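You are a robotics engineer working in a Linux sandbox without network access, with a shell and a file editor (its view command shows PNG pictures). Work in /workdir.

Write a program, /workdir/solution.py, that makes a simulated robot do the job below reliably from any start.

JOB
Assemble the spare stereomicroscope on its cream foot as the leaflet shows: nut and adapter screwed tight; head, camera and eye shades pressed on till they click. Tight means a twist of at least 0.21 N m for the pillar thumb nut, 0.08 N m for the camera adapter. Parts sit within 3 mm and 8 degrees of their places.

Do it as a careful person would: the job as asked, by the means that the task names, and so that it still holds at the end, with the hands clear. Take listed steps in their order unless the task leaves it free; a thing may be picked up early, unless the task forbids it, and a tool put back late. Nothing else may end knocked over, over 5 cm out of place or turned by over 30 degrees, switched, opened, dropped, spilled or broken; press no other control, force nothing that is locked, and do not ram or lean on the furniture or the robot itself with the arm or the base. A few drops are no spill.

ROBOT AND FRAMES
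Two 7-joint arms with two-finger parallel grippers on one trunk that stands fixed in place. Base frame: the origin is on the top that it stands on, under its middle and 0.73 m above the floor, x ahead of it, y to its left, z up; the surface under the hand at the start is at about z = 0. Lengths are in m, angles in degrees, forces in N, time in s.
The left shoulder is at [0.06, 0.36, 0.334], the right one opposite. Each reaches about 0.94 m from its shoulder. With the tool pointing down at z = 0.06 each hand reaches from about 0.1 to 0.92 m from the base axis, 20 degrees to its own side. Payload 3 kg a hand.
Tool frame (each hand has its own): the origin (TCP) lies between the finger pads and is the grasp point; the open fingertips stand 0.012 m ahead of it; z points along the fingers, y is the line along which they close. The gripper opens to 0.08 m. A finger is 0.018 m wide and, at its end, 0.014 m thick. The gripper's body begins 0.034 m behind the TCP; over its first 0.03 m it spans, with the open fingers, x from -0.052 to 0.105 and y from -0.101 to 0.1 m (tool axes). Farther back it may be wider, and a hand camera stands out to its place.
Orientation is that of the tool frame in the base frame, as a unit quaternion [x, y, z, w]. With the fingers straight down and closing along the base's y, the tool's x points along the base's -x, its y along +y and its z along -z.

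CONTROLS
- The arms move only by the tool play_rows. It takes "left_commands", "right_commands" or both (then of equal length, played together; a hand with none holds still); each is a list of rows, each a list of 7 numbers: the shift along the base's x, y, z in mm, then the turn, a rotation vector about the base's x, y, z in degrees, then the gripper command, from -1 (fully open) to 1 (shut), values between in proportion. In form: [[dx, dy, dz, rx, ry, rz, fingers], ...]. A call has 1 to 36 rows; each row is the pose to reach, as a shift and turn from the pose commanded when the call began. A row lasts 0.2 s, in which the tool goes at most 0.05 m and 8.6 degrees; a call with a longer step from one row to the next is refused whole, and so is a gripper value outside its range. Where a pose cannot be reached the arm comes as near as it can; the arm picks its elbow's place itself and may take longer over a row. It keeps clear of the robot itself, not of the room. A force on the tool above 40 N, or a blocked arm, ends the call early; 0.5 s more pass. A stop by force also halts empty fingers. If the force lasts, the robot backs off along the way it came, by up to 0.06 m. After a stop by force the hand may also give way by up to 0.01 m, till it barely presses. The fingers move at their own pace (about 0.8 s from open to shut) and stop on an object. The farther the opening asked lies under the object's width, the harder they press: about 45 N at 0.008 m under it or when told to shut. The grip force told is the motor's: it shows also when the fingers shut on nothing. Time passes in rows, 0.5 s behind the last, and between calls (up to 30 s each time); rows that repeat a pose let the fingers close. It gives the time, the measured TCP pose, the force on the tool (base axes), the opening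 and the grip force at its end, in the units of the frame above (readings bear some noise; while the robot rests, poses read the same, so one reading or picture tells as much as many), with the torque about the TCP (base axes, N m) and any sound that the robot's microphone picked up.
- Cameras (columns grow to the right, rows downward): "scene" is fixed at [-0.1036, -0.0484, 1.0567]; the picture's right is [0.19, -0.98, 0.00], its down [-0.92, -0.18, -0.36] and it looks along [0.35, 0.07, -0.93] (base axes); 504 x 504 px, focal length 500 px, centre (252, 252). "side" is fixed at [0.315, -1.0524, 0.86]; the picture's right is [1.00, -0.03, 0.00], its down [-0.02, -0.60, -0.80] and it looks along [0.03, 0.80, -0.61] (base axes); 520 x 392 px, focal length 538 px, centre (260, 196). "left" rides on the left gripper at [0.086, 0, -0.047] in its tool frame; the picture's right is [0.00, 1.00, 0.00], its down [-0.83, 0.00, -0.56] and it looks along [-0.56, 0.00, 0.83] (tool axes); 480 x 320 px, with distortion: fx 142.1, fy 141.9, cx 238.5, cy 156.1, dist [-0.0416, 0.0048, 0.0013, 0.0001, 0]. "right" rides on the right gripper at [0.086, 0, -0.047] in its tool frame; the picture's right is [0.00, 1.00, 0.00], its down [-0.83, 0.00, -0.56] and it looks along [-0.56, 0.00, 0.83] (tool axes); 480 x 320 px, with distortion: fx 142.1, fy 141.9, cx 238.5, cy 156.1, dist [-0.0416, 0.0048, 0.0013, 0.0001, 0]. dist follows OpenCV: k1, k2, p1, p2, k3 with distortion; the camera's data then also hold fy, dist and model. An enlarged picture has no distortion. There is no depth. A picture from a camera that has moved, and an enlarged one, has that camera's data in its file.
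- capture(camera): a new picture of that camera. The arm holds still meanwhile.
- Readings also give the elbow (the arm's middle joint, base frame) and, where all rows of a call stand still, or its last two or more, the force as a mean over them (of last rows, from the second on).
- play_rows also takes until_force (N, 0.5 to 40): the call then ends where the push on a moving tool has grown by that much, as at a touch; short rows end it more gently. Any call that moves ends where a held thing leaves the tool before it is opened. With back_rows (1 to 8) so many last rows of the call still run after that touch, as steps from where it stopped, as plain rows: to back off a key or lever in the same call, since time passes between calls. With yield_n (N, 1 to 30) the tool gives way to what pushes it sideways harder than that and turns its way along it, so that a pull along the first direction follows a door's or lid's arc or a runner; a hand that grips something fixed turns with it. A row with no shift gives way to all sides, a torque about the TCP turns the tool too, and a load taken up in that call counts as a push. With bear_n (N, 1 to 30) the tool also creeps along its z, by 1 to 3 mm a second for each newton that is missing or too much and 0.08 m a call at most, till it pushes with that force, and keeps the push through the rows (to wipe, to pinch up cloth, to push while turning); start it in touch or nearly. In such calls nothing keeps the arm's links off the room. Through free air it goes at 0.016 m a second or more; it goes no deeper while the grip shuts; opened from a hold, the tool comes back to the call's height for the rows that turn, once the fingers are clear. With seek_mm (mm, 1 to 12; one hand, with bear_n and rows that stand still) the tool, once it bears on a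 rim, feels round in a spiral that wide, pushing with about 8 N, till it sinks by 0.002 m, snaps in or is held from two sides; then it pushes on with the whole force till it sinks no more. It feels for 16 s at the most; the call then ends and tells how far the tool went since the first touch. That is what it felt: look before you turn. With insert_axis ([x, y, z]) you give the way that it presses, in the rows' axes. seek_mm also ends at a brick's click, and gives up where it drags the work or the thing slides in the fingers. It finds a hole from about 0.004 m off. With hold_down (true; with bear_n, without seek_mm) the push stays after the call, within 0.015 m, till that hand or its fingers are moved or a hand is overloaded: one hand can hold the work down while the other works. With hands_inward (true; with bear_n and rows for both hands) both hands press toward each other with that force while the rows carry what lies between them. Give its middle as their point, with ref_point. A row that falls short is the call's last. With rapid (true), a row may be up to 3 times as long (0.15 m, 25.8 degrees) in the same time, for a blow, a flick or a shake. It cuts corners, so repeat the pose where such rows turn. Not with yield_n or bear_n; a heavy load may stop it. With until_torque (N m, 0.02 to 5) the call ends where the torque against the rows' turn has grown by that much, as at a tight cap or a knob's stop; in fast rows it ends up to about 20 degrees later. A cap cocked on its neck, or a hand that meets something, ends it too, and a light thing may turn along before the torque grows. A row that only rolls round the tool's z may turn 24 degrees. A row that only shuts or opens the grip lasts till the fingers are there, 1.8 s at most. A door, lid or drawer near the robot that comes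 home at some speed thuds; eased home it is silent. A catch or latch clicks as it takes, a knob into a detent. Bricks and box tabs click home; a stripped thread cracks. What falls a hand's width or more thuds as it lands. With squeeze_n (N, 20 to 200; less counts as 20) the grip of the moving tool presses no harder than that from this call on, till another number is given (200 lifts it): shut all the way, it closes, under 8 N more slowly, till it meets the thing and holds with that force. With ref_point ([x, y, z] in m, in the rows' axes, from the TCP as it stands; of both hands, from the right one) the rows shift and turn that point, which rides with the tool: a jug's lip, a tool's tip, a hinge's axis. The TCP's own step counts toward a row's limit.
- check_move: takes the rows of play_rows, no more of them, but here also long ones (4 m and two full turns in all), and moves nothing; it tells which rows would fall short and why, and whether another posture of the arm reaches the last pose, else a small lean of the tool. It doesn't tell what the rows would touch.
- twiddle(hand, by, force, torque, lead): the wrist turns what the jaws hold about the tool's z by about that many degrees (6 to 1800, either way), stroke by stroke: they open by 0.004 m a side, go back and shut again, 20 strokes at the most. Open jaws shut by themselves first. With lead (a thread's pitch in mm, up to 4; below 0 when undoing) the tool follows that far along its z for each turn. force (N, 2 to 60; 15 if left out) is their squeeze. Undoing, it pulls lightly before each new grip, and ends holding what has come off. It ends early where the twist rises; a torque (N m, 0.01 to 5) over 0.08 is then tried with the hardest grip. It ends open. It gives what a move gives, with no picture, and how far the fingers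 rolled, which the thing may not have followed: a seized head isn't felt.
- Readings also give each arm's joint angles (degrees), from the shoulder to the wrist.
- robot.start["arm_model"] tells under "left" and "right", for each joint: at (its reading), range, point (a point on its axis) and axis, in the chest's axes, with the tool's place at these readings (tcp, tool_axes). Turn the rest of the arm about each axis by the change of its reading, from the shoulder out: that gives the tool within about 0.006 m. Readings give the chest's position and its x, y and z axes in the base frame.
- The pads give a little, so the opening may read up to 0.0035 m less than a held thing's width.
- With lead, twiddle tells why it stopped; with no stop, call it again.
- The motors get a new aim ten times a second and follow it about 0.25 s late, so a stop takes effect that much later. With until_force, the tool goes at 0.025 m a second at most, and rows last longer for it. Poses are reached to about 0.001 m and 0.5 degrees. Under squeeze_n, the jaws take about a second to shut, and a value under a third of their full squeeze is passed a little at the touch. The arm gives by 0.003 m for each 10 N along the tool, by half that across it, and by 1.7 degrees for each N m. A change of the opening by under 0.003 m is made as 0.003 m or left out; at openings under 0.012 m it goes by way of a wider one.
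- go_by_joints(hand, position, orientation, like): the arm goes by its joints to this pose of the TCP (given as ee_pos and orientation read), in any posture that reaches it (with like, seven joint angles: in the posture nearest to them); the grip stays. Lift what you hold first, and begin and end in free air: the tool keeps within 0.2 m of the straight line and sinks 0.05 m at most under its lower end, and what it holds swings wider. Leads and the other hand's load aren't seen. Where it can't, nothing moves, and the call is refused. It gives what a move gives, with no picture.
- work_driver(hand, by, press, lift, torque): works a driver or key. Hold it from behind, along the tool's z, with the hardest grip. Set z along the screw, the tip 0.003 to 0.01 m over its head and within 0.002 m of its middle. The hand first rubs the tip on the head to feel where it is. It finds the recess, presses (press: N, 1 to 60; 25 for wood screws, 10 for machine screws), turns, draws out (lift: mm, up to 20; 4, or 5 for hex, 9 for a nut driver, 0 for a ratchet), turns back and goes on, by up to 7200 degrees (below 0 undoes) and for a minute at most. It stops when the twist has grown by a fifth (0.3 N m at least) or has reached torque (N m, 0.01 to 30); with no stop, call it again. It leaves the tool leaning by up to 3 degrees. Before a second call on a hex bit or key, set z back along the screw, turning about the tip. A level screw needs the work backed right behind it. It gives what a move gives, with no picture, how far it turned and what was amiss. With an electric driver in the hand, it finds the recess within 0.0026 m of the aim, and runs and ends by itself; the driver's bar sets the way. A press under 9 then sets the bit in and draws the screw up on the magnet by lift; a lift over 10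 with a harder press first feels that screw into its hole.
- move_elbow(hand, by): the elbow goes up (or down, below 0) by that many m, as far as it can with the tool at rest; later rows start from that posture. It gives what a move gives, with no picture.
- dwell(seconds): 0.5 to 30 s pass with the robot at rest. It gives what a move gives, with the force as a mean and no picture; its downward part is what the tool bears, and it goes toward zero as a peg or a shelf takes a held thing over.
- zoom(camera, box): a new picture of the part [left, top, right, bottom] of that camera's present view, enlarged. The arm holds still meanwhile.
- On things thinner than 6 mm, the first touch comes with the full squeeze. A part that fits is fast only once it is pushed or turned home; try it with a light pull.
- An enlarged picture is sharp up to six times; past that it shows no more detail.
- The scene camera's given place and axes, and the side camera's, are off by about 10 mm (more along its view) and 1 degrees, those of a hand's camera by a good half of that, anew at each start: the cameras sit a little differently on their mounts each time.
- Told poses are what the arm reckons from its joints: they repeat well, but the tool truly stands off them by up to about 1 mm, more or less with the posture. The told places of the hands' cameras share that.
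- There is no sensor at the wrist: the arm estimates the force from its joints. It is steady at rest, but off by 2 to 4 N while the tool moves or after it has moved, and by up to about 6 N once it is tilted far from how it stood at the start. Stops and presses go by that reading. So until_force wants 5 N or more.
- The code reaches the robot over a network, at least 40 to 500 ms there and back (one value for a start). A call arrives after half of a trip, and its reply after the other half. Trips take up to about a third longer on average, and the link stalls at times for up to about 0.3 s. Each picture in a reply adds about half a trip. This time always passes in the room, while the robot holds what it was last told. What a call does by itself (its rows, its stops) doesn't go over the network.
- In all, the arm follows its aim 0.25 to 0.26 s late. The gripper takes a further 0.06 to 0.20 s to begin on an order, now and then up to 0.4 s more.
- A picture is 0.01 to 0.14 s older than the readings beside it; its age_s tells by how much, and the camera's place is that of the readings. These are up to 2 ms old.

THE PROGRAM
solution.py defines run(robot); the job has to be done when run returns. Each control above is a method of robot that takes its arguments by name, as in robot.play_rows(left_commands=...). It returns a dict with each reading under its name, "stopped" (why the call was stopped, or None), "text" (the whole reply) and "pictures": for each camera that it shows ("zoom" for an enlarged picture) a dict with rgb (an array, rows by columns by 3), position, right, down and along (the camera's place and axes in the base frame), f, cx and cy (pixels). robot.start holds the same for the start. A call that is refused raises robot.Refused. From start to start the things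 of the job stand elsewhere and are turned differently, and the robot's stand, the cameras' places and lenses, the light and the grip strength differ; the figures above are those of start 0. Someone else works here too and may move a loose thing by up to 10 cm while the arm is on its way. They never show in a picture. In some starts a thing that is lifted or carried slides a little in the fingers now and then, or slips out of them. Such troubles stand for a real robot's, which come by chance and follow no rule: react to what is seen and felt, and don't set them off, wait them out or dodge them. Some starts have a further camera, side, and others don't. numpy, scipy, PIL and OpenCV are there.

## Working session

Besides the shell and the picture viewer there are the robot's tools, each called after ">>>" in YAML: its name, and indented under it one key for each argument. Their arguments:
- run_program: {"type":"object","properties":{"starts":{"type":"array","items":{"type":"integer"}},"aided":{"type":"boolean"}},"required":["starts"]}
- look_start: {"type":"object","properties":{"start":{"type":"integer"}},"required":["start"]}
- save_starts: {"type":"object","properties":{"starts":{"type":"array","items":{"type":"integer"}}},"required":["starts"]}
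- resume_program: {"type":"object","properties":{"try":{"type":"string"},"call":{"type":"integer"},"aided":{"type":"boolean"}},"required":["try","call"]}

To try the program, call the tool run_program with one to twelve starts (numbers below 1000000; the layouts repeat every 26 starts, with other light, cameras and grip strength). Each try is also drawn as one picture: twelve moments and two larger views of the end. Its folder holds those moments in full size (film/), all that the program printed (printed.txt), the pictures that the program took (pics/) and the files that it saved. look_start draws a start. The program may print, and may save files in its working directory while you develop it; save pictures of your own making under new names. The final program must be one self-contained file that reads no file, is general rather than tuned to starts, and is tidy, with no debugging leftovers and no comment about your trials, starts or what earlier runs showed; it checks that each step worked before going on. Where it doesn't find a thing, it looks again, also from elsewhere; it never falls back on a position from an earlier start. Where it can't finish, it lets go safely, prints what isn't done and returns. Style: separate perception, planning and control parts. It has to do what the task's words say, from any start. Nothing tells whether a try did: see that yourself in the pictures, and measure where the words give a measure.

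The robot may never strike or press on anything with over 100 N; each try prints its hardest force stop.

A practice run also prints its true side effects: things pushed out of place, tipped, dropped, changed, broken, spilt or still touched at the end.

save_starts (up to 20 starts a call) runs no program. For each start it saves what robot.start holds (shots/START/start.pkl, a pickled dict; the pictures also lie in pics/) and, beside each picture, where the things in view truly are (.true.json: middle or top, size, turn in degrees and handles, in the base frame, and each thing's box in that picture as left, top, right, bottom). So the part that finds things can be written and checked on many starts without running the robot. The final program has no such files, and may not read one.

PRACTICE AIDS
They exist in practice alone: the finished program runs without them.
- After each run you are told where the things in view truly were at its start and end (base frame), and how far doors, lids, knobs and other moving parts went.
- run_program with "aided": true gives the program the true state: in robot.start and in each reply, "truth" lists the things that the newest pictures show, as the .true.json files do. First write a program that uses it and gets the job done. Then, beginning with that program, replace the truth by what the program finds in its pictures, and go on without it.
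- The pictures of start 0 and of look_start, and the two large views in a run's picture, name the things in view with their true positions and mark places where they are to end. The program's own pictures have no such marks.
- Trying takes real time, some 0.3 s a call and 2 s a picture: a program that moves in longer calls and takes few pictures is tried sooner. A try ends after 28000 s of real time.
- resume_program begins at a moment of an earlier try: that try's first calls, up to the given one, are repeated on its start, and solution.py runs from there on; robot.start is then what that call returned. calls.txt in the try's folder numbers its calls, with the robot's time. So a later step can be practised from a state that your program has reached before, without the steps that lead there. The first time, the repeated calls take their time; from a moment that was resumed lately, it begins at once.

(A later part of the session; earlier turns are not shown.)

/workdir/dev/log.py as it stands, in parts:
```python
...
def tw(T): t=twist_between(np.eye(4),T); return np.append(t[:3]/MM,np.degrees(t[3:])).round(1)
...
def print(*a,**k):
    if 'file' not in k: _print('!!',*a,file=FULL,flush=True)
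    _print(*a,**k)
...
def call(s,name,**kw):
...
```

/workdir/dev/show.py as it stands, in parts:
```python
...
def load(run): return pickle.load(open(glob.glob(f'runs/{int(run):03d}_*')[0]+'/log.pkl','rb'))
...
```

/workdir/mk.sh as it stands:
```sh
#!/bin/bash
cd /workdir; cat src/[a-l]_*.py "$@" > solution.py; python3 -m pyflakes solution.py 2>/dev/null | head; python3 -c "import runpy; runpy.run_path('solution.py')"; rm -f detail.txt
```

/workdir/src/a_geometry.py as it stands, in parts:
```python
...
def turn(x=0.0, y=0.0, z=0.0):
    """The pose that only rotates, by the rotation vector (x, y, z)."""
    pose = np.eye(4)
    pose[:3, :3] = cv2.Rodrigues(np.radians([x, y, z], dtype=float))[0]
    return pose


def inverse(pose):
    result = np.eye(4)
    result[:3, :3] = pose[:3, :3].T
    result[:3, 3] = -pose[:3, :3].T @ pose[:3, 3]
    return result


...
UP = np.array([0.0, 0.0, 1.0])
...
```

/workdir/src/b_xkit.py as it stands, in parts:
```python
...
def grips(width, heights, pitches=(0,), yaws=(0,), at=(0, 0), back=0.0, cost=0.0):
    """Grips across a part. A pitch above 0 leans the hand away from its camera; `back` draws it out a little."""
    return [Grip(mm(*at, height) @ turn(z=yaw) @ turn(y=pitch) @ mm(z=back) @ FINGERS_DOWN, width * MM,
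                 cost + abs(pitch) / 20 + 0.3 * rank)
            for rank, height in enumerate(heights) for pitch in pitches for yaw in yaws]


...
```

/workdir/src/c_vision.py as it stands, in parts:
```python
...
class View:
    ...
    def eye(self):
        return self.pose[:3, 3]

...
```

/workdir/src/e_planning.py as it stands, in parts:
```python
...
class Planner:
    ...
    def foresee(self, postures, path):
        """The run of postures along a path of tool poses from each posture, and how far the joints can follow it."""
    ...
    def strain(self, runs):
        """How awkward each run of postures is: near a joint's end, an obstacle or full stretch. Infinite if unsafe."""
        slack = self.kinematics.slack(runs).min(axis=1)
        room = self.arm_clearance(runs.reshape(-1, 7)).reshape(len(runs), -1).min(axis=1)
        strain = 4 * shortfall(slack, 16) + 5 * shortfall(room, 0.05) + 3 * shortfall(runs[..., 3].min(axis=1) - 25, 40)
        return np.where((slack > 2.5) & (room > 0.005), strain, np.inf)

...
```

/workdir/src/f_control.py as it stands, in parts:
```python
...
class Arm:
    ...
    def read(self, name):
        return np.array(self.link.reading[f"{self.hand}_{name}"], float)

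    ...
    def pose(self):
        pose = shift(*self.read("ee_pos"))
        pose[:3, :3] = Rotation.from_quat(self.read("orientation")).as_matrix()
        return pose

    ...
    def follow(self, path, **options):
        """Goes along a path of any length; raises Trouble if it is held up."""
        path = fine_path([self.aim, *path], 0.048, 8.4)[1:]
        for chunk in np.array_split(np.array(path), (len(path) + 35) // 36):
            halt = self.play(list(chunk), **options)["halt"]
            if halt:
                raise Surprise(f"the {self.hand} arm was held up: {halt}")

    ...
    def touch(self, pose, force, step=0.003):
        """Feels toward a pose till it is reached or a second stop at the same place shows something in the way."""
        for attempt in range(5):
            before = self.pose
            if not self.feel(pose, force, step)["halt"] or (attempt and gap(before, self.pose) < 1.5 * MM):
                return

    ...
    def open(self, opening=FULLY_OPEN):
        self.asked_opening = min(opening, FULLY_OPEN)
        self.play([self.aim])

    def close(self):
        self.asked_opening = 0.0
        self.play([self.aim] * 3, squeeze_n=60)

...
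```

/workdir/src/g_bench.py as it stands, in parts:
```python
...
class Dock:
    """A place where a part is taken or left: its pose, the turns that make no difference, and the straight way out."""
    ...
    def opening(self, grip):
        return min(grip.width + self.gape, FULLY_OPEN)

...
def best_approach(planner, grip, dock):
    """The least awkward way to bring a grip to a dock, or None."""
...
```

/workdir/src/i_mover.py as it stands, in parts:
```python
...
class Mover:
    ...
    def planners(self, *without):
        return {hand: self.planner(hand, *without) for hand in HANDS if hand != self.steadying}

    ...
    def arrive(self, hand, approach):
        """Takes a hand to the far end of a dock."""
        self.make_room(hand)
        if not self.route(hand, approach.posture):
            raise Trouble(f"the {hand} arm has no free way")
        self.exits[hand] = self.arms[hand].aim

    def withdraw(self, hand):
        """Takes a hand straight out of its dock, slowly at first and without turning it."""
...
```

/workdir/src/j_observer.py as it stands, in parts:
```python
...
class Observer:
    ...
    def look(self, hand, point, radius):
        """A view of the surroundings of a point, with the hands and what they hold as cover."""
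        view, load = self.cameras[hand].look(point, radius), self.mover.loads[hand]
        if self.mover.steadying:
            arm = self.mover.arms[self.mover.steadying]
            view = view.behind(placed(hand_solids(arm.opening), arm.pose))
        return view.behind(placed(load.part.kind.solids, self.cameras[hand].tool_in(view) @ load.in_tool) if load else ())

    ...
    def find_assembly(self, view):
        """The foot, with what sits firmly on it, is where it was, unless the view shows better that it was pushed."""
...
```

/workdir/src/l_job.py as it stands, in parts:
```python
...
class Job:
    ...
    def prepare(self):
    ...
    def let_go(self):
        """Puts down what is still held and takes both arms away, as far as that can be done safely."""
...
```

```bash
cd /workdir && cat dev/yawmap.py dev/sim.py dev/sim_all.sh dev/log.py dev/prep.py dev/addlay.py; ls runs | tail -5; ls runs/058* | head
```

```text
import sys; A=sys.argv[1:]; sys.argv=sys.argv[:1]
exec(open('/workdir/dev/sim.py').read())
def costs(j,pose):
    b=j.bench; b.loose=[]; b.fitted=[Part(FOOT,pose)]; out=[]
    for step in LEAFLET:
        pl=j.mover.planners(); d=seat_dock(step,b.seat(step)); best=np.inf
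        for g in sorted(step.kind.grips,key=lambda g:g.cost):
            for h in pl:
                if g.cost<best-1:
                    a=best_approach(pl[h],g,d)
                    if a: best=min(best,a.cost+g.cost)
        out.append(best)
        if step.action=='screw':
            part=b.perched=Part(step.kind,b.seat(step)@mm(z=step.stop)); best=np.inf
            if step.parent is HEAD:
                for c,h,g,a in sorted(steadying_options(j.mover.planners(),b.find(HEAD)),key=lambda o:o[0]):
                    t=best_turning(j.mover.planner(other_hand(h),part,other_posture=a.inner),step,part)
                    if t: best=c+t.cost; break
            else: best=min([t.cost for p in j.mover.planners(part).values() for t in [best_turning(p,step,part)] if t],default=np.inf)
            out.append(best); b.perched=None
        b.fitted.append(Part(step.kind,b.seat(step)))
    return out
n=int(A[0]); j=make(n); p0=j.bench.foot.pose
print('     dis cl1 cl2 col arm nut scr wh1 wh2 lig obj zoo hea ada hol cam ey1 ey2 sh1 sh2')
for yaw in eval(A[1]):
    t=time.time(); c=costs(j,shift(*p0[:2,3])@turn(z=yaw)); print('%4d'%yaw,*['%3.0f'%x if x<99 else '  X' for x in c],round(time.time()-t),'s',flush=True)
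# kinematic dry run of the whole job with perfect knowledge
exec(open('/workdir/dev/show.py').read().split("if __name__")[0])
import time,traceback
LAY=pickle.load(open('dev/layouts.pkl','rb'))
class Mock:
    class Refused(Exception): pass
    def __init__(s,i):
        s.start=pickle.load(open(f'/workdir/shots/{i%13}/start.pkl','rb')); s.s=dict(s.start,stopped=None); s.k={h:Kinematics(h,s.start) for h in HANDS}; s.resets=0; s.rows=0; s.width=.03
        for h in HANDS: s.setq(h,PARKED)
        s.start.update(s.s)
    def setq(s,h,q):
        T=s.k[h].tool(np.array(q)); s.s=dict(s.s); s.s[h+'_joint angles']=list(q); s.s[h+'_ee_pos']=list(T[:3,3]); s.s[h+'_orientation']=list(Rotation.from_matrix(T[:3,:3]).as_quat()); return s.s
    def go_by_joints(s,hand,position,orientation,like):
        s.resets+=1; T=shift(*position); T[:3,:3]=Rotation.from_quat(orientation).as_matrix(); return dict(s.setq(hand,s.k[hand].track(np.array(like)[None],T)[0][0]))
    def play_rows(s,left_commands=None,right_commands=None,**kw):
        for h,rows in(('left',left_commands),('right',right_commands)):
            if rows:
                q=np.array(s.s[h+'_joint angles'])[None]; T0=s.k[h].tool(q[0]); s.rows+=len(rows)
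                for r in rows:
                    T=turn(*r[3:6])@T0; T[:3,3]=T0[:3,3]+np.array(r[:3])/1000; q,_=s.k[h].track(q,T)
                    if s.k[h].slack(q[0])<0: print('    LIMIT',h,q[0].round()); return dict(s.s,stopped='limit')
                s.setq(h,q[0]); s.s[h+'_width']=.04*(1-rows[-1][6]) or s.width
        return dict(s.s)
    def twiddle(s,**kw): return dict(s.s,stopped='torque asked for',**{'fingers rolled':100})
Observer.look=Observer.find_load=lambda *a:None
for m in('find_loose','find_assembly','find_seat'): setattr(Observer,m,lambda *a:None)
def fos(s,v,step):
    b=s.bench
    if not b.perched: b.perched=Part(step.kind,b.seat(step)@mm(z=step.stop*(step.action=='screw')))
Observer.find_on_seat=fos
_screw=Handler.screw
def screw(s,h,a,step): r=_screw(s,h,a,step); s.bench.perched.pose=s.bench.seat(step); return r
Handler.screw=screw
_grasp=Handler.grasp
def grasp(s,hand,grip,name): s.link.robot.width=grip.width; _grasp(s,hand,grip,name)
Handler.grasp=grasp
Handler.press=lambda *a:None
_ins=Handler.insert
Handler.insert=lambda s,h,step: s.mover.arms[h].touch(s.aim_at_seat(h,step,step.stop),7,.002)
OUT=[]
_pick=Handler.pick
def pick(s,T,part,step):
    OUT.append(f"{part.kind.name[:5]}{T.hand[0].upper()}{T.cost:.0f}"+('r' if T.place.dock.pose[2,3]<.1 and np.linalg.norm(T.place.dock.pose[:2,3]-s.bench.foot.pose[:2,3])>.08 else '')); ORIG[part.kind]=ORIG.get(part.kind,[])+[Part(part.kind,part.pose.copy())]; LAST[0]=part
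    if VERB: print('  pick',part.kind.name,T.hand,(part.centre*1000).round(),'grip',tw(T.grip.tool@FINGERS_DOWN),'cost %.1f %.1f %.1f'%(T.cost,T.pick.cost,T.place.cost),T.pick.posture.round(),T.place.posture.round())
    _pick(s,T,part,step)
Handler.pick=pick
ORIG={}; LAST=[None]; VERB=os.environ.get('V')
def search(s,kind):
    if kind in s.missing():
        if not LAST[0] or LAST[0].kind is not kind: raise Trouble('gone')
        s.bench.loose.append(LAST[0])
Surveyor.review=search
_st=Handler.steady_head
def st(s,h,g,a,o): OUT.append(f"HOLD{h[0].upper()}{a.cost:.0f}/{g.tool[0,3]*1000:.0f}/{angle_between(g.tool[:3,2],-UP):.0f}"); _st(s,h,g,a,o)
Handler.steady_head=st
Observer.examine=lambda *a:None
_sh=Handler.shove
def sh(s,v,part): OUT.append(f'SHOVE{v.hand[0]}{v.approach.cost:.0f}'); _sh(s,v,part)
Handler.shove=sh
def make(n):
    L=LAY[n%26]; j=Job(Mock(n)); b=j.bench; b.room=walls(*L['top']); j.surveyor.top=L['top']; b.fixtures.append(Part(EASEL,L['easel'])); b.fitted=[Part(FOOT,L['foot'].copy())]; b.loose=[Part(KN[k],p.copy()) for k,p in L['loose']]
    S=pickle.load(open(f'/workdir/shots/{n%13}/start.pkl','rb'))
    for h,c in j.observer.cameras.items():
        T=shift(*S[h+'_ee_pos']); T[:3,:3]=Rotation.from_quat(S[h+'_orientation']).as_matrix(); c.told_mounts=[inverse(T)@camera_pose(c.lens)]
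    return j
def assembled(n,count):
    j=make(n); b=j.bench
    for st_ in LEAFLET[:count]:
        b.loose.remove(next(p for p in b.loose if p.kind is st_.kind)); b.fitted.append(Part(st_.kind,b.seat(st_)))
    return j
if __name__=='__main__' and len(sys.argv)>1:
  for n in map(int,sys.argv[1:]):
    j=make(n); OUT.clear(); t=time.time(); Job.ATTEMPTS=3
    for step in LEAFLET:
        try: j.do(step)
        except Trouble as e:
            OUT.append('FAIL:'+step.kind.name); b=j.bench
            for h in HANDS: j.mover.loads[h]=None; j.mover.exits[h]=None; j.mover.link.reading=j.mover.link.robot.setq(h,PARKED); j.mover.arms[h].aim=j.mover.arms[h].pose
            j.mover.steadying=None
            if step.kind not in j.surveyor.missing() and not b.perched: b.loose.remove(next(p for p in b.loose if p.kind is step.kind))
            b.perched=None; b.fitted.append(Part(step.kind,b.seat(step)))
    print(n,' '.join(OUT),'resets',j.mover.link.robot.resets,'rows',j.mover.link.robot.rows,round(time.time()-t),'s',flush=True)
cd /workdir; export OMP_NUM_THREADS=1 OPENBLAS_NUM_THREADS=1; (python3 dev/sim.py ${1:-0 1 2 3 4 5 6} > /tmp/a.txt 2>&1 &  python3 dev/sim.py ${2:-7 8 9 10 11 12} > /tmp/b.txt 2>&1; wait); cat /tmp/a.txt /tmp/b.txt | uniq | cut -c1-260


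# ---- development logging ----
import pickle,time,sys,traceback
np.set_printoptions(suppress=True,linewidth=220,precision=2)
def tw(T): t=twist_between(np.eye(4),T); return np.append(t[:3]/MM,np.degrees(t[3:])).round(1)
LOG=[]; NC=[0]; FULL=open('detail.txt','w'); SHEETS=[]; JOB=[None]
def say(*a): print(*a,file=FULL,flush=True)
_print=print
def print(*a,**k):
    if 'file' not in k: _print('!!',*a,file=FULL,flush=True)
    _print(*a,**k)
_vi=View.__init__
def _init(s,picture,pose,cover=(),wood=None):
    _vi(s,picture,pose,cover,wood); s.id=len(LOG)
    LOG.append(dict(tag=f'{len(LOG)}',jpg=cv2.imencode('.png',picture['rgb'])[1],f=s.focal,cx=s.centre[0],cy=s.centre[1],pose=pose,items={},wood=wood,known=picture.get('known'),call=NC[0],fits=[]))
View.__init__=_init
_rel=relocate
def relocate(views,part,doubt,frame=None,reach=0.0,swings=(0,),axes=((1,0,0),(0,1,0))):
    f=_rel(views,part,doubt,frame,reach,swings,axes); who=sys._getframe(1).f_code.co_name
    if who=='<genexpr>': who='find_load'
    if who not in('sharpen','identify','judged','<listcomp>','fit') and (who!='confirms' or f.support<.3):
        fr=shift(*part.centre) if frame is None else frame
        say(f'    v{views[-1].id}',who,part.kind.name,tw(inverse(fr)@f.pose@inverse(part.pose)@fr),round(f.support,2),'col %.2f'%views[-1].colour_match(part) if who=='bears_out' else '')
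        e=LOG[views[-1].id]; e['fits'].append((who,part.kind.name,part.pose.copy(),f.pose.copy(),f.support,frame))
        if part.kind.name!='assembly': e['items'][part.kind.name]=f.pose
    return f
_call=Link.call
def call(s,name,**kw):
    NC[0]+=1
    try: r=_call(s,name,**kw)
    except Trouble as t: say('      #',NC[0],t); raise
    TRUTH[0]=(lambda t: t.get('things') if isinstance(t,dict) else t)(r.get('truth')) or TRUTH[0]
    std=('stops so far','head pan, tilt','arm_model','stopped','text','t','pictures','truth','halt')
    ex={k:v for k,v in r.items() if k not in std and not any(k.endswith(e) for e in('ee_pos','orientation','wrist_force','wrist_torque','width','gripper_force','joint angles','elbow','chest position','chest axes',"tool's z of",'of its own','mean force','pressing with')) and not k.startswith('stopped in')}
    st=r.get('stopped') or ''
    if 'changed by as much' in st: st=''
    if ex or st: say('      #',NC[0],name,st[:160],ex)
    return r
Link.call=call
def wrap_method(cls,name,before=None,after=None):
    orig=getattr(cls,name)
    def f(s,*a,**k):
        if before: before(s,*a,**k)
        r=orig(s,*a,**k)
        if after: after(s,r,*a,**k)
        return r
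    setattr(cls,name,f)
CUR=[None]
def where(arm):
    j=JOB[0]; load=j.mover.loads[arm.hand]
    if load and CUR[0] and j.mover.exits[arm.hand] is not None: return tw(inverse(j.bench.seat(CUR[0])@load.place.turn)@arm.pose@load.in_tool)
    return ''
wrap_method(Arm,'feel',after=lambda s,r,pose,force,*a: say('    feel',NC[0],force,'HALT' if r['halt'] else 'free',where(s) if len(where(s)) else tw(inverse(pose)@s.pose),s.force))
wrap_method(Arm,'seek',after=lambda s,r,*a: say('    seek',NC[0],where(s),s.force))
wrap_method(Arm,'twiddle',before=lambda s,*a: TW.append((s.aim,s.link.reading['t'])),after=lambda s,r,*a: say('    stroke',tw(inverse(TW[-1][0])@s.pose),round(s.opening*1000,1),s.posture.round(),round(s.link.reading['t']-TW[-1][1]))); TW=[]
wrap_method(Arm,'close',after=lambda s,r: say('    closed',NC[0],round(s.opening*1000,1),s.read('gripper_force')))
def start_step(s,step):
    CUR[0]=step; say('== step',LEAFLET.index(step),step.kind.name,'call',NC[0],'t',s.mover.link.reading['t'],'foot',tw(s.bench.foot.pose)[[0,1,5]],'head',round(s.bench.head_turn,1))
wrap_method(Job,'do',before=start_step)
wrap_method(Handler,'pick',before=lambda s,T,part,step: say('  pick',T.hand,(part.centre*1000).round(),'up %.2f'%part.pose[2,2],'grip',tw(T.grip.tool@FINGERS_DOWN),'cost %.1f %.1f %.1f'%(T.cost,T.pick.cost,T.place.cost),T.pick.posture.round(),T.place.posture.round()))
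wrap_method(Handler,'steady_head',before=lambda s,h,g,a,o: say('  steady',h,tw(g.tool@FINGERS_DOWN),round(a.cost,1),a.posture.round()))
wrap_method(Handler,'screw',before=lambda s,h,a,*r: say('  screw',h,round(a.cost,1),a.posture.round()))
wrap_method(Handler,'set_down',before=lambda s,h: say('  set down',h,tw(s.mover.loads[h].place.dock.pose)))
wrap_method(Observer,'find_on_seat',after=lambda s,r,view,step: say('  ON SEAT',step.kind.name,tw(inverse(s.bench.seat(step))@s.bench.perched.pose)))
wrap_method(HandCamera,'calibrate',after=lambda s,r,S,foot: len(S)>4 and say('  miss',len(S),round(r*1000,1)))
wrap_method(Surveyor,'follow_microscope',after=lambda s,r,*a: say('follow',r,tw(s.bench.foot.pose)))
wrap_method(Observer,'head_offset',after=lambda s,r: say('HEAD OFFSET',tw(r)))
wrap_method(Surveyor,'calibrate',after=lambda s,r,h: say('cal',h,r,tw(s.cameras[h].correction),tw(s.bench.foot.pose)))
def loose(s,r,*a): say('loose',len(s.bench.loose),[(p.kind.name,*(p.centre[:2]*1000).round().astype(int).tolist()) for p in s.bench.loose if not a or p.pose[2,2]<.9],'missing',[k.name for k in s.missing()],'top',s.top.ravel(),'easel',[tw(p.pose)[[0,1,5]] for p in s.bench.fixtures[1:]])
wrap_method(Surveyor,'explore',after=loose); wrap_method(Surveyor,'update',after=loose)
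wrap_method(HandCamera,'zoom',before=lambda s,b: np.linalg.norm(s.arm.force)>9 and say('  FORCE',s.arm.hand,s.arm.force,s.arm.posture.round()))
wrap_method(Mover,'route',after=lambda s,r,h,q: (not r or np.abs(s.arms[h].posture-q).max()>6) and say('  ROUTE',h,r,s.arms[h].posture.round(),q.round()))
wrap_method(Handler,'shove',before=lambda s,v,p: say('  SHOVE',p.kind.name,v.hand,round(v.approach.cost,1),tw(v.path[0]@FINGERS_DOWN),(v.path[-1][:3,3]*1000).round(),v.approach.posture.round()))
def loadlog(s,r,h):
    load=s.mover.loads[h]; arm=s.mover.arms[h]; k=load.part.kind; c=transform(arm.pose@load.in_tool,k.centre); LOG[-1]['items'][k.name]=s.cameras[h].tool_in(type('V',(),dict(pose=LOG[-1]['pose'])))@load.in_tool
    T=[t for t in (TRUTH[0] or []) if k.name in t.get('name','')]; err=''
    if T: err=min(((np.array(t['centre'])-c)@arm.pose[:3,:3]*1000 for t in T),key=np.linalg.norm).round(1)
    say('  LOAD',len(LOG)-1,k.name,tw(load.in_tool@inverse(load.as_gripped)),'truth-est',err)
wrap_method(Observer,'find_load',after=loadlog); TRUTH=[None]
_id=identify; EXAMS=[]
def identify(views,kind,spot,reach):
    p=_id(views,kind,spot,reach); say('  EXAM',kind.name,[v.id for v in views],*(['NONE',spot] if p is None else ['up',p[2,:3].round(2),(transform(p,kind.centre)*1000).round()]))
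    for v in views if p is not None else (): LOG[v.id]['items'][kind.name]=p
    EXAMS.append(dict(kind=kind.name,ids=[v.id for v in views],covers=[[(s.paint,s.profile/MM,s.core/MM,s.at) for s in v.cover] for v in views],spot=spot,pose=p)); pickle.dump(EXAMS,open('exams.pkl','wb'))
    return p
def run(robot):
    j=JOB[0]=Job(robot); t=time.process_time()
    try: j.run()
    except Exception: print(traceback.format_exc()[-1500:])
    finally:
        pickle.dump(LOG,open('log.pkl','wb')); b=j.bench
        pickle.dump(dict(fitted=[(p.kind.name,p.pose) for p in b.fitted],loose=[(p.kind.name,p.pose) for p in b.loose],fixtures=[(p.kind.name,p.pose) for p in b.fixtures],top=j.surveyor.top,cor={h:c.correction for h,c in j.observer.cameras.items()}),open('state.pkl','wb'))
        print('calls',NC[0],'t',j.mover.link.reading['t'],'cpu',round(time.process_time()-t))

Job.run=lambda s: s.prepare()
# addlay.py layout rundir [name:x:y:yaw ...]
exec(open('/workdir/dev/show.py').read().split("if __name__")[0])
LAY=pickle.load(open('dev/layouts.pkl','rb'))
if isinstance(LAY,list): LAY=dict(enumerate(LAY))
S=pickle.load(open(sys.argv[2]+'/state.pkl','rb')); loose=list(S['loose'])
for a in sys.argv[3:]:
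    k,x,y,w=a.split(':'); loose.append((k,shift(float(x),float(y))@turn(z=float(w))@KN[k].usual_rest))
LAY[int(sys.argv[1])]=dict(top=S['top'],easel=S['fixtures'][1][1],foot=S['fitted'][0][1],loose=loose); print(len(loose))
pickle.dump(LAY,open('dev/layouts.pkl','wb'))
058_start17
058_start18
058_start19
058_start20
059_start20
runs/058_start17:
calls.txt
film
film.png
pics
printed.txt
solution.py

runs/058_start18:
calls.txt
```

View /workdir/runs/058_start20/film.png

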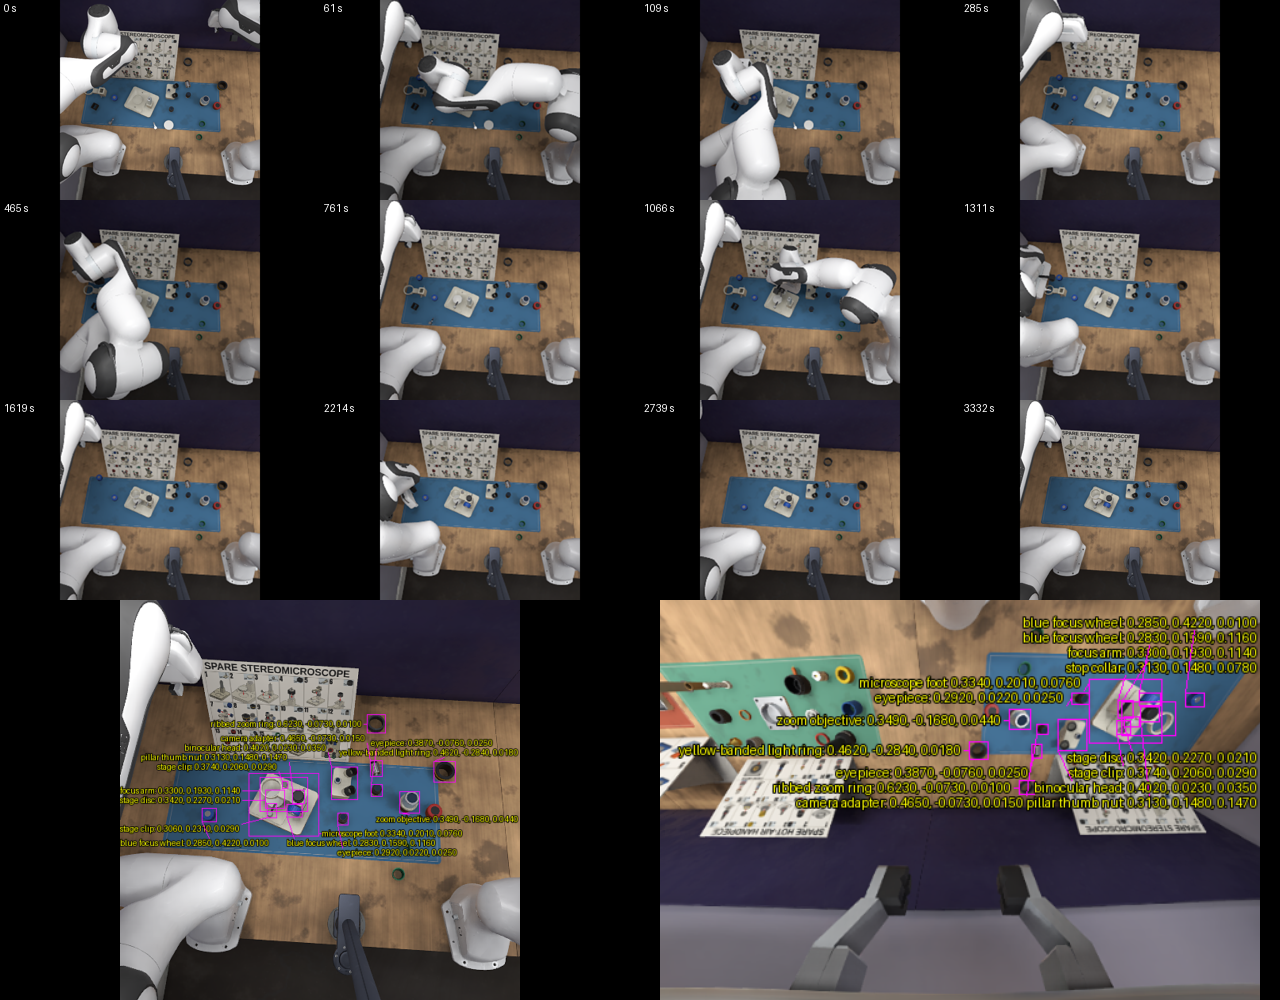

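```bash
cd /workdir && export OMP_NUM_THREADS=1 OPENBLAS_NUM_THREADS=1 && cat runs/058_start20/printed.txt | cut -c1-160 | uniq -c | head -40; python3 - <<'E'
import pickle,numpy as np
L=pickle.load(open('dev/layouts.pkl','rb'))
for n,l in L.items():
    f=l['foot']; print(n,(f[:2,3]*1000).round(),round(np.degrees(np.arctan2(f[1,0],f[0,0]))),l['top'].ravel().round(2))
print([(k,(p[:2,3]*1000).round().tolist()) for k,p in L[20]['loose']])
E
```

```text
      6 stage clip: no hand can bring the stage clip to its seat
      1 stage clip: the stage clip sits -0 mm high and 34 degrees off
      1 stage clip: the stage clip sits -1 mm high and 14 degrees off
      1 stop collar: the stop collar sits 3 mm high and 0 degrees off
      1 stop collar: the stop collar sits 4 mm high and 0 degrees off
      1 focus arm: the fingers closed to 41 mm, which does not fit the focus arm
      2 focus wheel: the left arm was held up: left hand out of reach, approached as far as the arm can
      1 focus wheel: the focus wheel has rolled away
      1 focus wheel: the focus wheel gets no nearer to its seat
     10 focus wheel: no hand can bring the focus wheel to its seat
      1 Stopped: the focus wheel could not be fitted. Not fitted: focus wheel, light ring, zoom objective, zoom ring, binocular head, camera adapter, camera, eyepiece, 
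0 [370.  78.] -74 [-0.06 -0.62  0.73  0.64]
1 [378. -18.] -89 [-0.05 -0.61  0.73  0.59]
2 [373. 145.] -87 [-0.05 -0.61  0.73  0.74]
3 [338.  72.] -96 [-0.05 -0.61  0.73  0.64]
4 [270. -23.] 97 [-0.05 -0.62  0.73  0.54]
5 [339.  40.] -90 [-0.05 -0.62  0.73  0.64]
6 [343.  56.] -95 [-0.05 -0.62  0.73  0.64]
7 [383. 157.] -88 [-0.05 -0.62  0.73  0.74]
8 [361.  10.] -91 [-0.05 -0.62  0.73  0.64]
9 [375. -86.] -97 [-0.06 -0.61  0.73  0.54]
10 [295. -72.] -89 [-0.05 -0.62  0.73  0.54]
11 [327. -60.] -93 [-0.05 -0.61  0.73  0.54]
12 [373. 128.] -84 [-0.06 -0.61  0.73  0.74]
14 [317. 204.] 88 [-0.08 -0.61  0.68  0.79]
20 [334. 202.] 159 [-0.05 -0.61  0.73  0.74]
[('stage disc', [201.0, 31.0]), ('zoom ring', [622.0, -74.0]), ('eye shade', [219.0, -162.0]), ('stage clip', [179.0, 107.0]), ('camera', [332.0, -249.0]), ('light ring', [461.0, -284.0]), ('stop collar', [285.0, 478.0]), ('zoom objective', [348.0, -169.0]), ('binocular head', [402.0, 30.0]), ('focus wheel', [347.0, 368.0]), ('eye shade', [142.0, -144.0]), ('camera adapter', [445.0, -78.0]), ('stage clip', [191.0, 372.0]), ('focus wheel', [473.0, 482.0]), ('focus arm', [375.0, 441.0]), ('pillar thumb nut', [124.0, 472.0]), ('eyepiece', [386.0, -76.0]), ('eyepiece', [291.0, 21.0])]
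```

```bash
cd /workdir && export OMP_NUM_THREADS=1 OPENBLAS_NUM_THREADS=1 && (python3 dev/yawmap.py 20 'range(0,180,15)' > /tmp/a.txt & python3 dev/yawmap.py 20 'range(180,360,15)' > /tmp/b.txt; wait); cat /tmp/a.txt /tmp/b.txt; cat dev/why.py dev/few.py dev/shv.py; cat src/a_geometry.py | sed -n 1,103p
```

```text
     dis cl1 cl2 col arm nut scr wh1 wh2 lig obj zoo hea ada hol cam ey1 ey2 sh1 sh2
   0   2   1   1   3   1   0   0   X   X   0   0   0   0   3   X   0   0   0   0   0 4 s
  15   2   1   1   3   1   0   0   X   3   0   0   0   1   4   7   0   0   0   0   0 10 s
  30   2   1   1   3   1   0   0   5   4   0   0   0   1   4   8   0   0   0   0   0 6 s
  45   2   1   1   3   1   0   0   1   3   0   0   0   1   4   9   0   0   0   0   0 5 s
  60   1   1   1   3   1   1   0   0   1   0   1   0   1   4   1   0   0   0   0   0 3 s
  75   1   1   1   3   1   0   0   0   0   0   0   0   1   4   1   0   0   0   0   0 2 s
  90   1   1   1   3   1   0   0   1   0   0   0   0   0   3   1   0   0   0   0   0 2 s
 105   1   1   1   3   1   0   0   4   0   0   0   0   0   3   2   0   0   0   0   0 3 s
 120   2   2   1   3   1   0   0   X   0   0   0   0   0   3   2   0   0   0   0   0 4 s
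 135   1   2   1   3   1   0   0   X   1   0   0   0   0   2   X   1   0   0   0   0 4 s
 150   1   2   1   3   1   0   0   X   4   0   0   0   0   3   X   1   0   0   0   0 4 s
 165   1   2   1   3   1   0   0   4   X   0   0   0   1   2   X   1   1   0   1   0 9 s
     dis cl1 cl2 col arm nut scr wh1 wh2 lig obj zoo hea ada hol cam ey1 ey2 sh1 sh2
 180   1   1   1   3   1   1   0   2   X   0   0   1   1   3   X   1   2   1   2   1 7 s
 195   1   1   1   3   1   0   0   3   X   0   0   1   1   3   X   1   3   2   2   1 11 s
 210   1   1   1   3   1   0   0   3   X   0   0   0   1   3   9   1   4   2   4   2 17 s
 225   1   1   1   3   1   0   0   1   X   0   0   0   1   3   7   1   3   3   3   2 13 s
 240   1   1   1   3   1   0   0   0   5   0   0   0   1   3   1   1   2   4   2   3 14 s
 255   2   2   1   3   1   0   0   0   1   0   0   0   1   3   1   1   2   3   2   3 10 s
 270   2   1   2   3   1   0   0   0   0   0   0   0   0   3   4   1   2   3   2   2 10 s
 285   2   1   2   3   1   0   0   1   0   0   0   0   0   3   3   1   0   1   0   1 13 s
 300   2   1   2   3   1   1   0   4   1   0   0   0   0   3   3   1   0   0   0   0 8 s
 315   2   1   2   3   1   0   0   X   3   0   0   1   1   3   3   1   0   0   0   0 8 s
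 330   2   1   1   3   1   0   0   X   X   0   0   0   0   3   X   1   0   0   0   0 2 s
 345   2   1   1   3   1   0   0   X   X   0   0   0   0   3   X   1   0   0   0   0 3 s
__name__='x'; exec(open('/workdir/dev/sim.py').read())
def why(planner,grip,dock,C):
    balls=hand_balls(min(grip.width+dock.gape,FULLY_OPEN)); body,fingers=balls[:len(HAND_BALLS)],balls[len(HAND_BALLS):]
    for choice in dock.turns:
        tool=dock.pose@choice@grip.tool
        if tool[2,2]>.3: continue
        for c,way in dock.ways(tool,planner.obstacles):
            path=[along(tool,way,l) for l in np.linspace(dock.length,dock.depth,7)]
            if planner.hand_clearance(path[-1],fingers)<.0002 or planner.hand_clearance(path[:-1]+[along(path[-1],way,.005)],fingers).min()<.0015: C['finger']+=1; continue
            if planner.hand_clearance(path,body).min()<.003: C['body']+=1; continue
            Q=planner.kinematics.postures(path[0])
            if not len(Q): C['noIK']+=1; continue
            cost,run=planner.best_run(path)
            if cost<np.inf: C['OK']+=1; continue
            runs,counts=planner.foresee(Q,path); ok=counts==7
            C['follow' if not ok.any() else 'odd' if np.isfinite(planner.strain(runs[ok])).any() else 'slack' if planner.kinematics.slack(runs[ok]).min(1).max()<2.5 else 'arm']+=1
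for a in sys.argv[1:]:
    n,i=map(int,a.split(':')); step=LEAFLET[i]; j=make(n); b=j.bench
    for st_ in LEAFLET[:i]:
        if st_.kind is not step.kind: b.loose.remove(next(p for p in b.loose if p.kind is st_.kind))
        b.fitted.append(Part(st_.kind,b.seat(st_)))
    for part in [p for p in b.loose if p.kind is step.kind]:
        r=[]
        for h,pl in j.mover.planners(part).items():
            C=Counter()
            for g in step.kind.grips: why(pl,g,table_dock(part),C)
            r.append((h[0],dict(C)))
        if not any('OK' in c for _,c in r):
            near=sorted((round(np.linalg.norm((p.centre-part.centre)[:2])*1000),p.kind.name) for p in b.parts(part) if p.kind is not STAND)[:3]
            print(n,step.kind.name,(part.centre[:2]*1000).round(),round(heading(part.pose)),r,near)
        else: print(n,step.kind.name,(part.centre[:2]*1000).round(),'pickable',[h for h,c in r if 'OK' in c])
Job.ATTEMPTS=3

# development only: shoves some parts, then stops
_do=Job.do
def do(s,step):
    for kind in (DISC,CLIP,ADAPTER,EYEPIECE,HEAD,SHADE):
        part=next(p for p in s.bench.loose if p.kind is kind); before=part.centre
        try: s.push_clear(part); print('shoved',kind.name,(before*1000).round(),(part.centre*1000).round(),round(part.pose[2,2],2))
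        except Trouble as t: print(t); s.free_hands()
    raise Trouble('end of test')
Job.do=do
"""Assembles the stereomicroscope on its foot, in the leaflet's order.

Perception fits solid models of the parts to the hand cameras' pictures. Planning chooses hands, grips and routes
among what was found. Control plays them, and checks each step by look, feel and sound before the job goes on.
"""
import copy
import itertools
from collections import Counter
from contextlib import suppress
from dataclasses import dataclass, field, replace
from functools import cache, cached_property

import cv2
import numpy as np
from scipy.optimize import least_squares
from scipy.spatial import ConvexHull
from scipy.spatial.transform import Rotation

MM = 1e-3
HANDS = ("left", "right")


class Trouble(Exception):
    """A step did not go as planned; the message says what was seen or felt."""


class Surprise(Trouble):
    """A trouble which shows that the things on the bench are not all where they were thought to be."""


# ======================================================================================
# Geometry: a pose is a 4 x 4 matrix, lengths are in m, angles in degrees
# ======================================================================================

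def shift(x=0.0, y=0.0, z=0.0):
    pose = np.eye(4)
    pose[:3, 3] = x, y, z
    return pose


def turn(x=0.0, y=0.0, z=0.0):
    """The pose that only rotates, by the rotation vector (x, y, z)."""
    pose = np.eye(4)
    pose[:3, :3] = cv2.Rodrigues(np.radians([x, y, z], dtype=float))[0]
    return pose


def inverse(pose):
    result = np.eye(4)
    result[:3, :3] = pose[:3, :3].T
    result[:3, 3] = -pose[:3, :3].T @ pose[:3, 3]
    return result


def transform(pose, points):
    return np.asarray(points, float) @ pose[:3, :3].T + pose[:3, 3]


def unit(vectors):
    return vectors / np.maximum(np.linalg.norm(vectors, axis=-1, keepdims=True), 1e-12)


def rotation_between(start, end):
    """The rotation vector, in base axes, that takes one pose's axes to the other's."""
    return np.degrees(cv2.Rodrigues(end[:3, :3] @ start[:3, :3].T)[0].ravel())


def blend(start, end, share):
    """The pose that lies this share of the straight way from start to end."""
    pose = turn(*share * rotation_between(start, end)) @ start
    pose[:3, 3] = start[:3, 3] + share * (end[:3, 3] - start[:3, 3])
    return pose


def along(pose, way, length):
    return shift(*way * length) @ pose


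def gap(a, b):
    return float(np.linalg.norm(a[:3, 3] - b[:3, 3]))


def angle_between(a, b):
    return float(np.degrees(np.arccos(np.clip(unit(a) @ unit(b), -1, 1))))


def heading(pose):
    return float(np.degrees(np.arctan2(pose[1, 0], pose[0, 0])))


def levelled(pose):
    """The pose that stands upright on the table at the same place and heading."""
    return shift(*pose[:2, 3]) @ turn(z=heading(pose))


def wrap(degrees, period=360.0):
    return (degrees + period / 2) % period - period / 2


UP = np.array([0.0, 0.0, 1.0])
FINGERS_DOWN = turn(y=180)
```

```bash
cd /workdir && cat > dev/swv.py <<'E'

# development only: turns the foot by its pillar, then stops
def _run(s):
    s.prepare()
    foot=s.bench.foot; opts=[]
    for g in grips(17.6,(123,),(0,),(0,180),at=(0,57)):
        for h,pl in s.mover.planners().items():
            a=best_approach(pl,g,Dock(foot.pose,[np.eye(4)],UP,0.08,0.02))
            if a:
                path=[foot.pose@turn(z=-w)@g.tool for w in np.arange(0,70,3)]
                runs,(c,)=pl.foresee(a.inner[None],path)
                if c==len(path): opts.append((a.cost+pl.strain(runs)[0],h,g,a,path))
    c,h,g,a,path=min(opts,key=lambda o:o[0]); arm=s.mover.arms[h]; print('cost',c,h,tw(foot.pose))
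    arm.asked_opening=a.dock.opening(g); s.mover.arrive(h,a); arm.touch(path[0],8,.005)
    def show(tag):
        r=s.mover.link.call('dwell',seconds=.5); print(tag,tw(inverse(arm.aim)@arm.pose),arm.force,arm.read('wrist_torque'),round(arm.opening*1000,1),arm.read('gripper_force'))
    show('open'); arm.close(); show('closed')
    for i in range(0,len(path),6):
        arm.follow(path[i:i+6]); show('turn %d'%i)
    arm.open(.04); show('opened'); s.mover.withdraw(h)
    foot.pose=foot.pose@turn(z=-69); print('expected',tw(foot.pose))
    v=s.observer.look(h,foot.centre-.03*UP,.13); s.observer.find_assembly(v); print('found',tw(foot.pose))
    s.let_go()
Job.run=_run
E
./mk.sh dev/log.py dev/swv.py
```

```text
(no output)
```

>>> run_program:
  starts: [20]
  aided: true

```text
start 20: the program ran to its end; ended at 199 s after 131 calls; force stops 1, the hardest at 40 N; side effects: ms foot is still touched; picture: runs/060_start20/film.png
truly, at the start (base frame, m): microscope foot middle [0.334, 0.201, 0.076], turned 159.0 degrees; stage disc middle [0.202, 0.032, 0.005], turned -31.0 degrees; stage clip middle [0.204, 0.367, 0.009], turned -24.0 degrees; stage clip middle [0.193, 0.113, 0.009], turned 22.0 degrees; stop collar middle [0.286, 0.478, 0.012], turned 158.0 degrees; focus arm middle [0.38, 0.491, 0.024], turned 176.0 degrees; blue focus wheel middle [0.348, 0.369, 0.01], turned 155.0 degrees; blue focus wheel middle [0.475, 0.483, 0.01], turned 54.0 degrees; yellow-banded light ring middle [0.462, -0.284, 0.018], turned 40.0 degrees; zoom objective middle [0.349, -0.168, 0.044], turned 169.0 degrees; ribbed zoom ring middle [0.623, -0.073, 0.01], turned 95.0 degrees; eyepiece middle [0.292, 0.022, 0.025], turned -7.0 degrees; eyepiece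 middle [0.387, -0.076, 0.025], turned 60.0 degrees; pillar thumb nut middle [0.125, 0.472, 0.01], turned 114.0 degrees; binocular head middle [0.402, 0.023, 0.035], turned -3.0 degrees; camera adapter middle [0.465, -0.073, 0.015], turned -164.0 degrees
truly, at the end (base frame, m): microscope foot middle [0.327, 0.206, 0.076], turned 150.0 degrees; stage disc middle [0.202, 0.032, 0.005], turned -31.0 degrees; stage clip middle [0.204, 0.367, 0.009], turned -24.0 degrees; stage clip middle [0.193, 0.113, 0.009], turned 22.0 degrees; stop collar middle [0.286, 0.478, 0.012], turned 158.0 degrees; focus arm middle [0.38, 0.491, 0.024], turned 176.0 degrees; blue focus wheel middle [0.348, 0.369, 0.01], turned 155.0 degrees; blue focus wheel middle [0.475, 0.483, 0.01], turned 54.0 degrees; yellow-banded light ring middle [0.462, -0.284, 0.018], turned 40.0 degrees; zoom objective middle [0.349, -0.168, 0.044], turned 169.0 degrees; ribbed zoom ring middle [0.623, -0.073, 0.01], turned 95.0 degrees; eyepiece middle [0.292, 0.022, 0.025], turned -7.0 degrees; eyepiece middle [0.387, -0.076, 0.025], turned 60.0 degrees; pillar thumb nut middle [0.125, 0.472, 0.01], turned 114.0 degrees; binocular head middle [0.402, 0.023, 0.035], turned -3.0 degrees; camera adapter middle [0.465, -0.073, 0.015], turned -164.0 degrees
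cost 3.099427472103722 right [333.4 202.1  -0.    0.    0.  159.3]
open [-0.   0.2 -0.1 -0.2 -0.1  0.3] [-0.6  0.5  0.5] [-0.04 -0.15 -0.07] 37.9 0.1
closed [ 0.   0.4 -0.1 -0.1 -0.1  0.1] [-0.4  0.9  0.3] [-0.11 -0.43 -0.4 ] 18.0 41.1
turn 0 [ 1.7  0.5  0.5  0.1 -0.  -1.2] [ 3.1 -6.   1.4] [0.02 0.06 0.81] 20.1 41.2
Traceback (most recent call last):
  File "solution.py", line 2898, in run
    try: j.run()
         ~~~~~^^
  File "solution.py", line 2922, in _run
    arm.follow(path[i:i+6]); show('turn %d'%i)
    ~~~~~~~~~~^^^^^^^^^^^^^
  File "solution.py", line 1402, in follow
    raise Surprise(f"the {self.hand} arm was held up: {halt}")
<run_path>.Surprise: the right arm was held up: stopped in row 5 (right hand): the force on the tool passed its limit at 40 N (the readings are from after the stop); the commanded pose is now the measured one

calls 131 t 198.5 cpu 49
```

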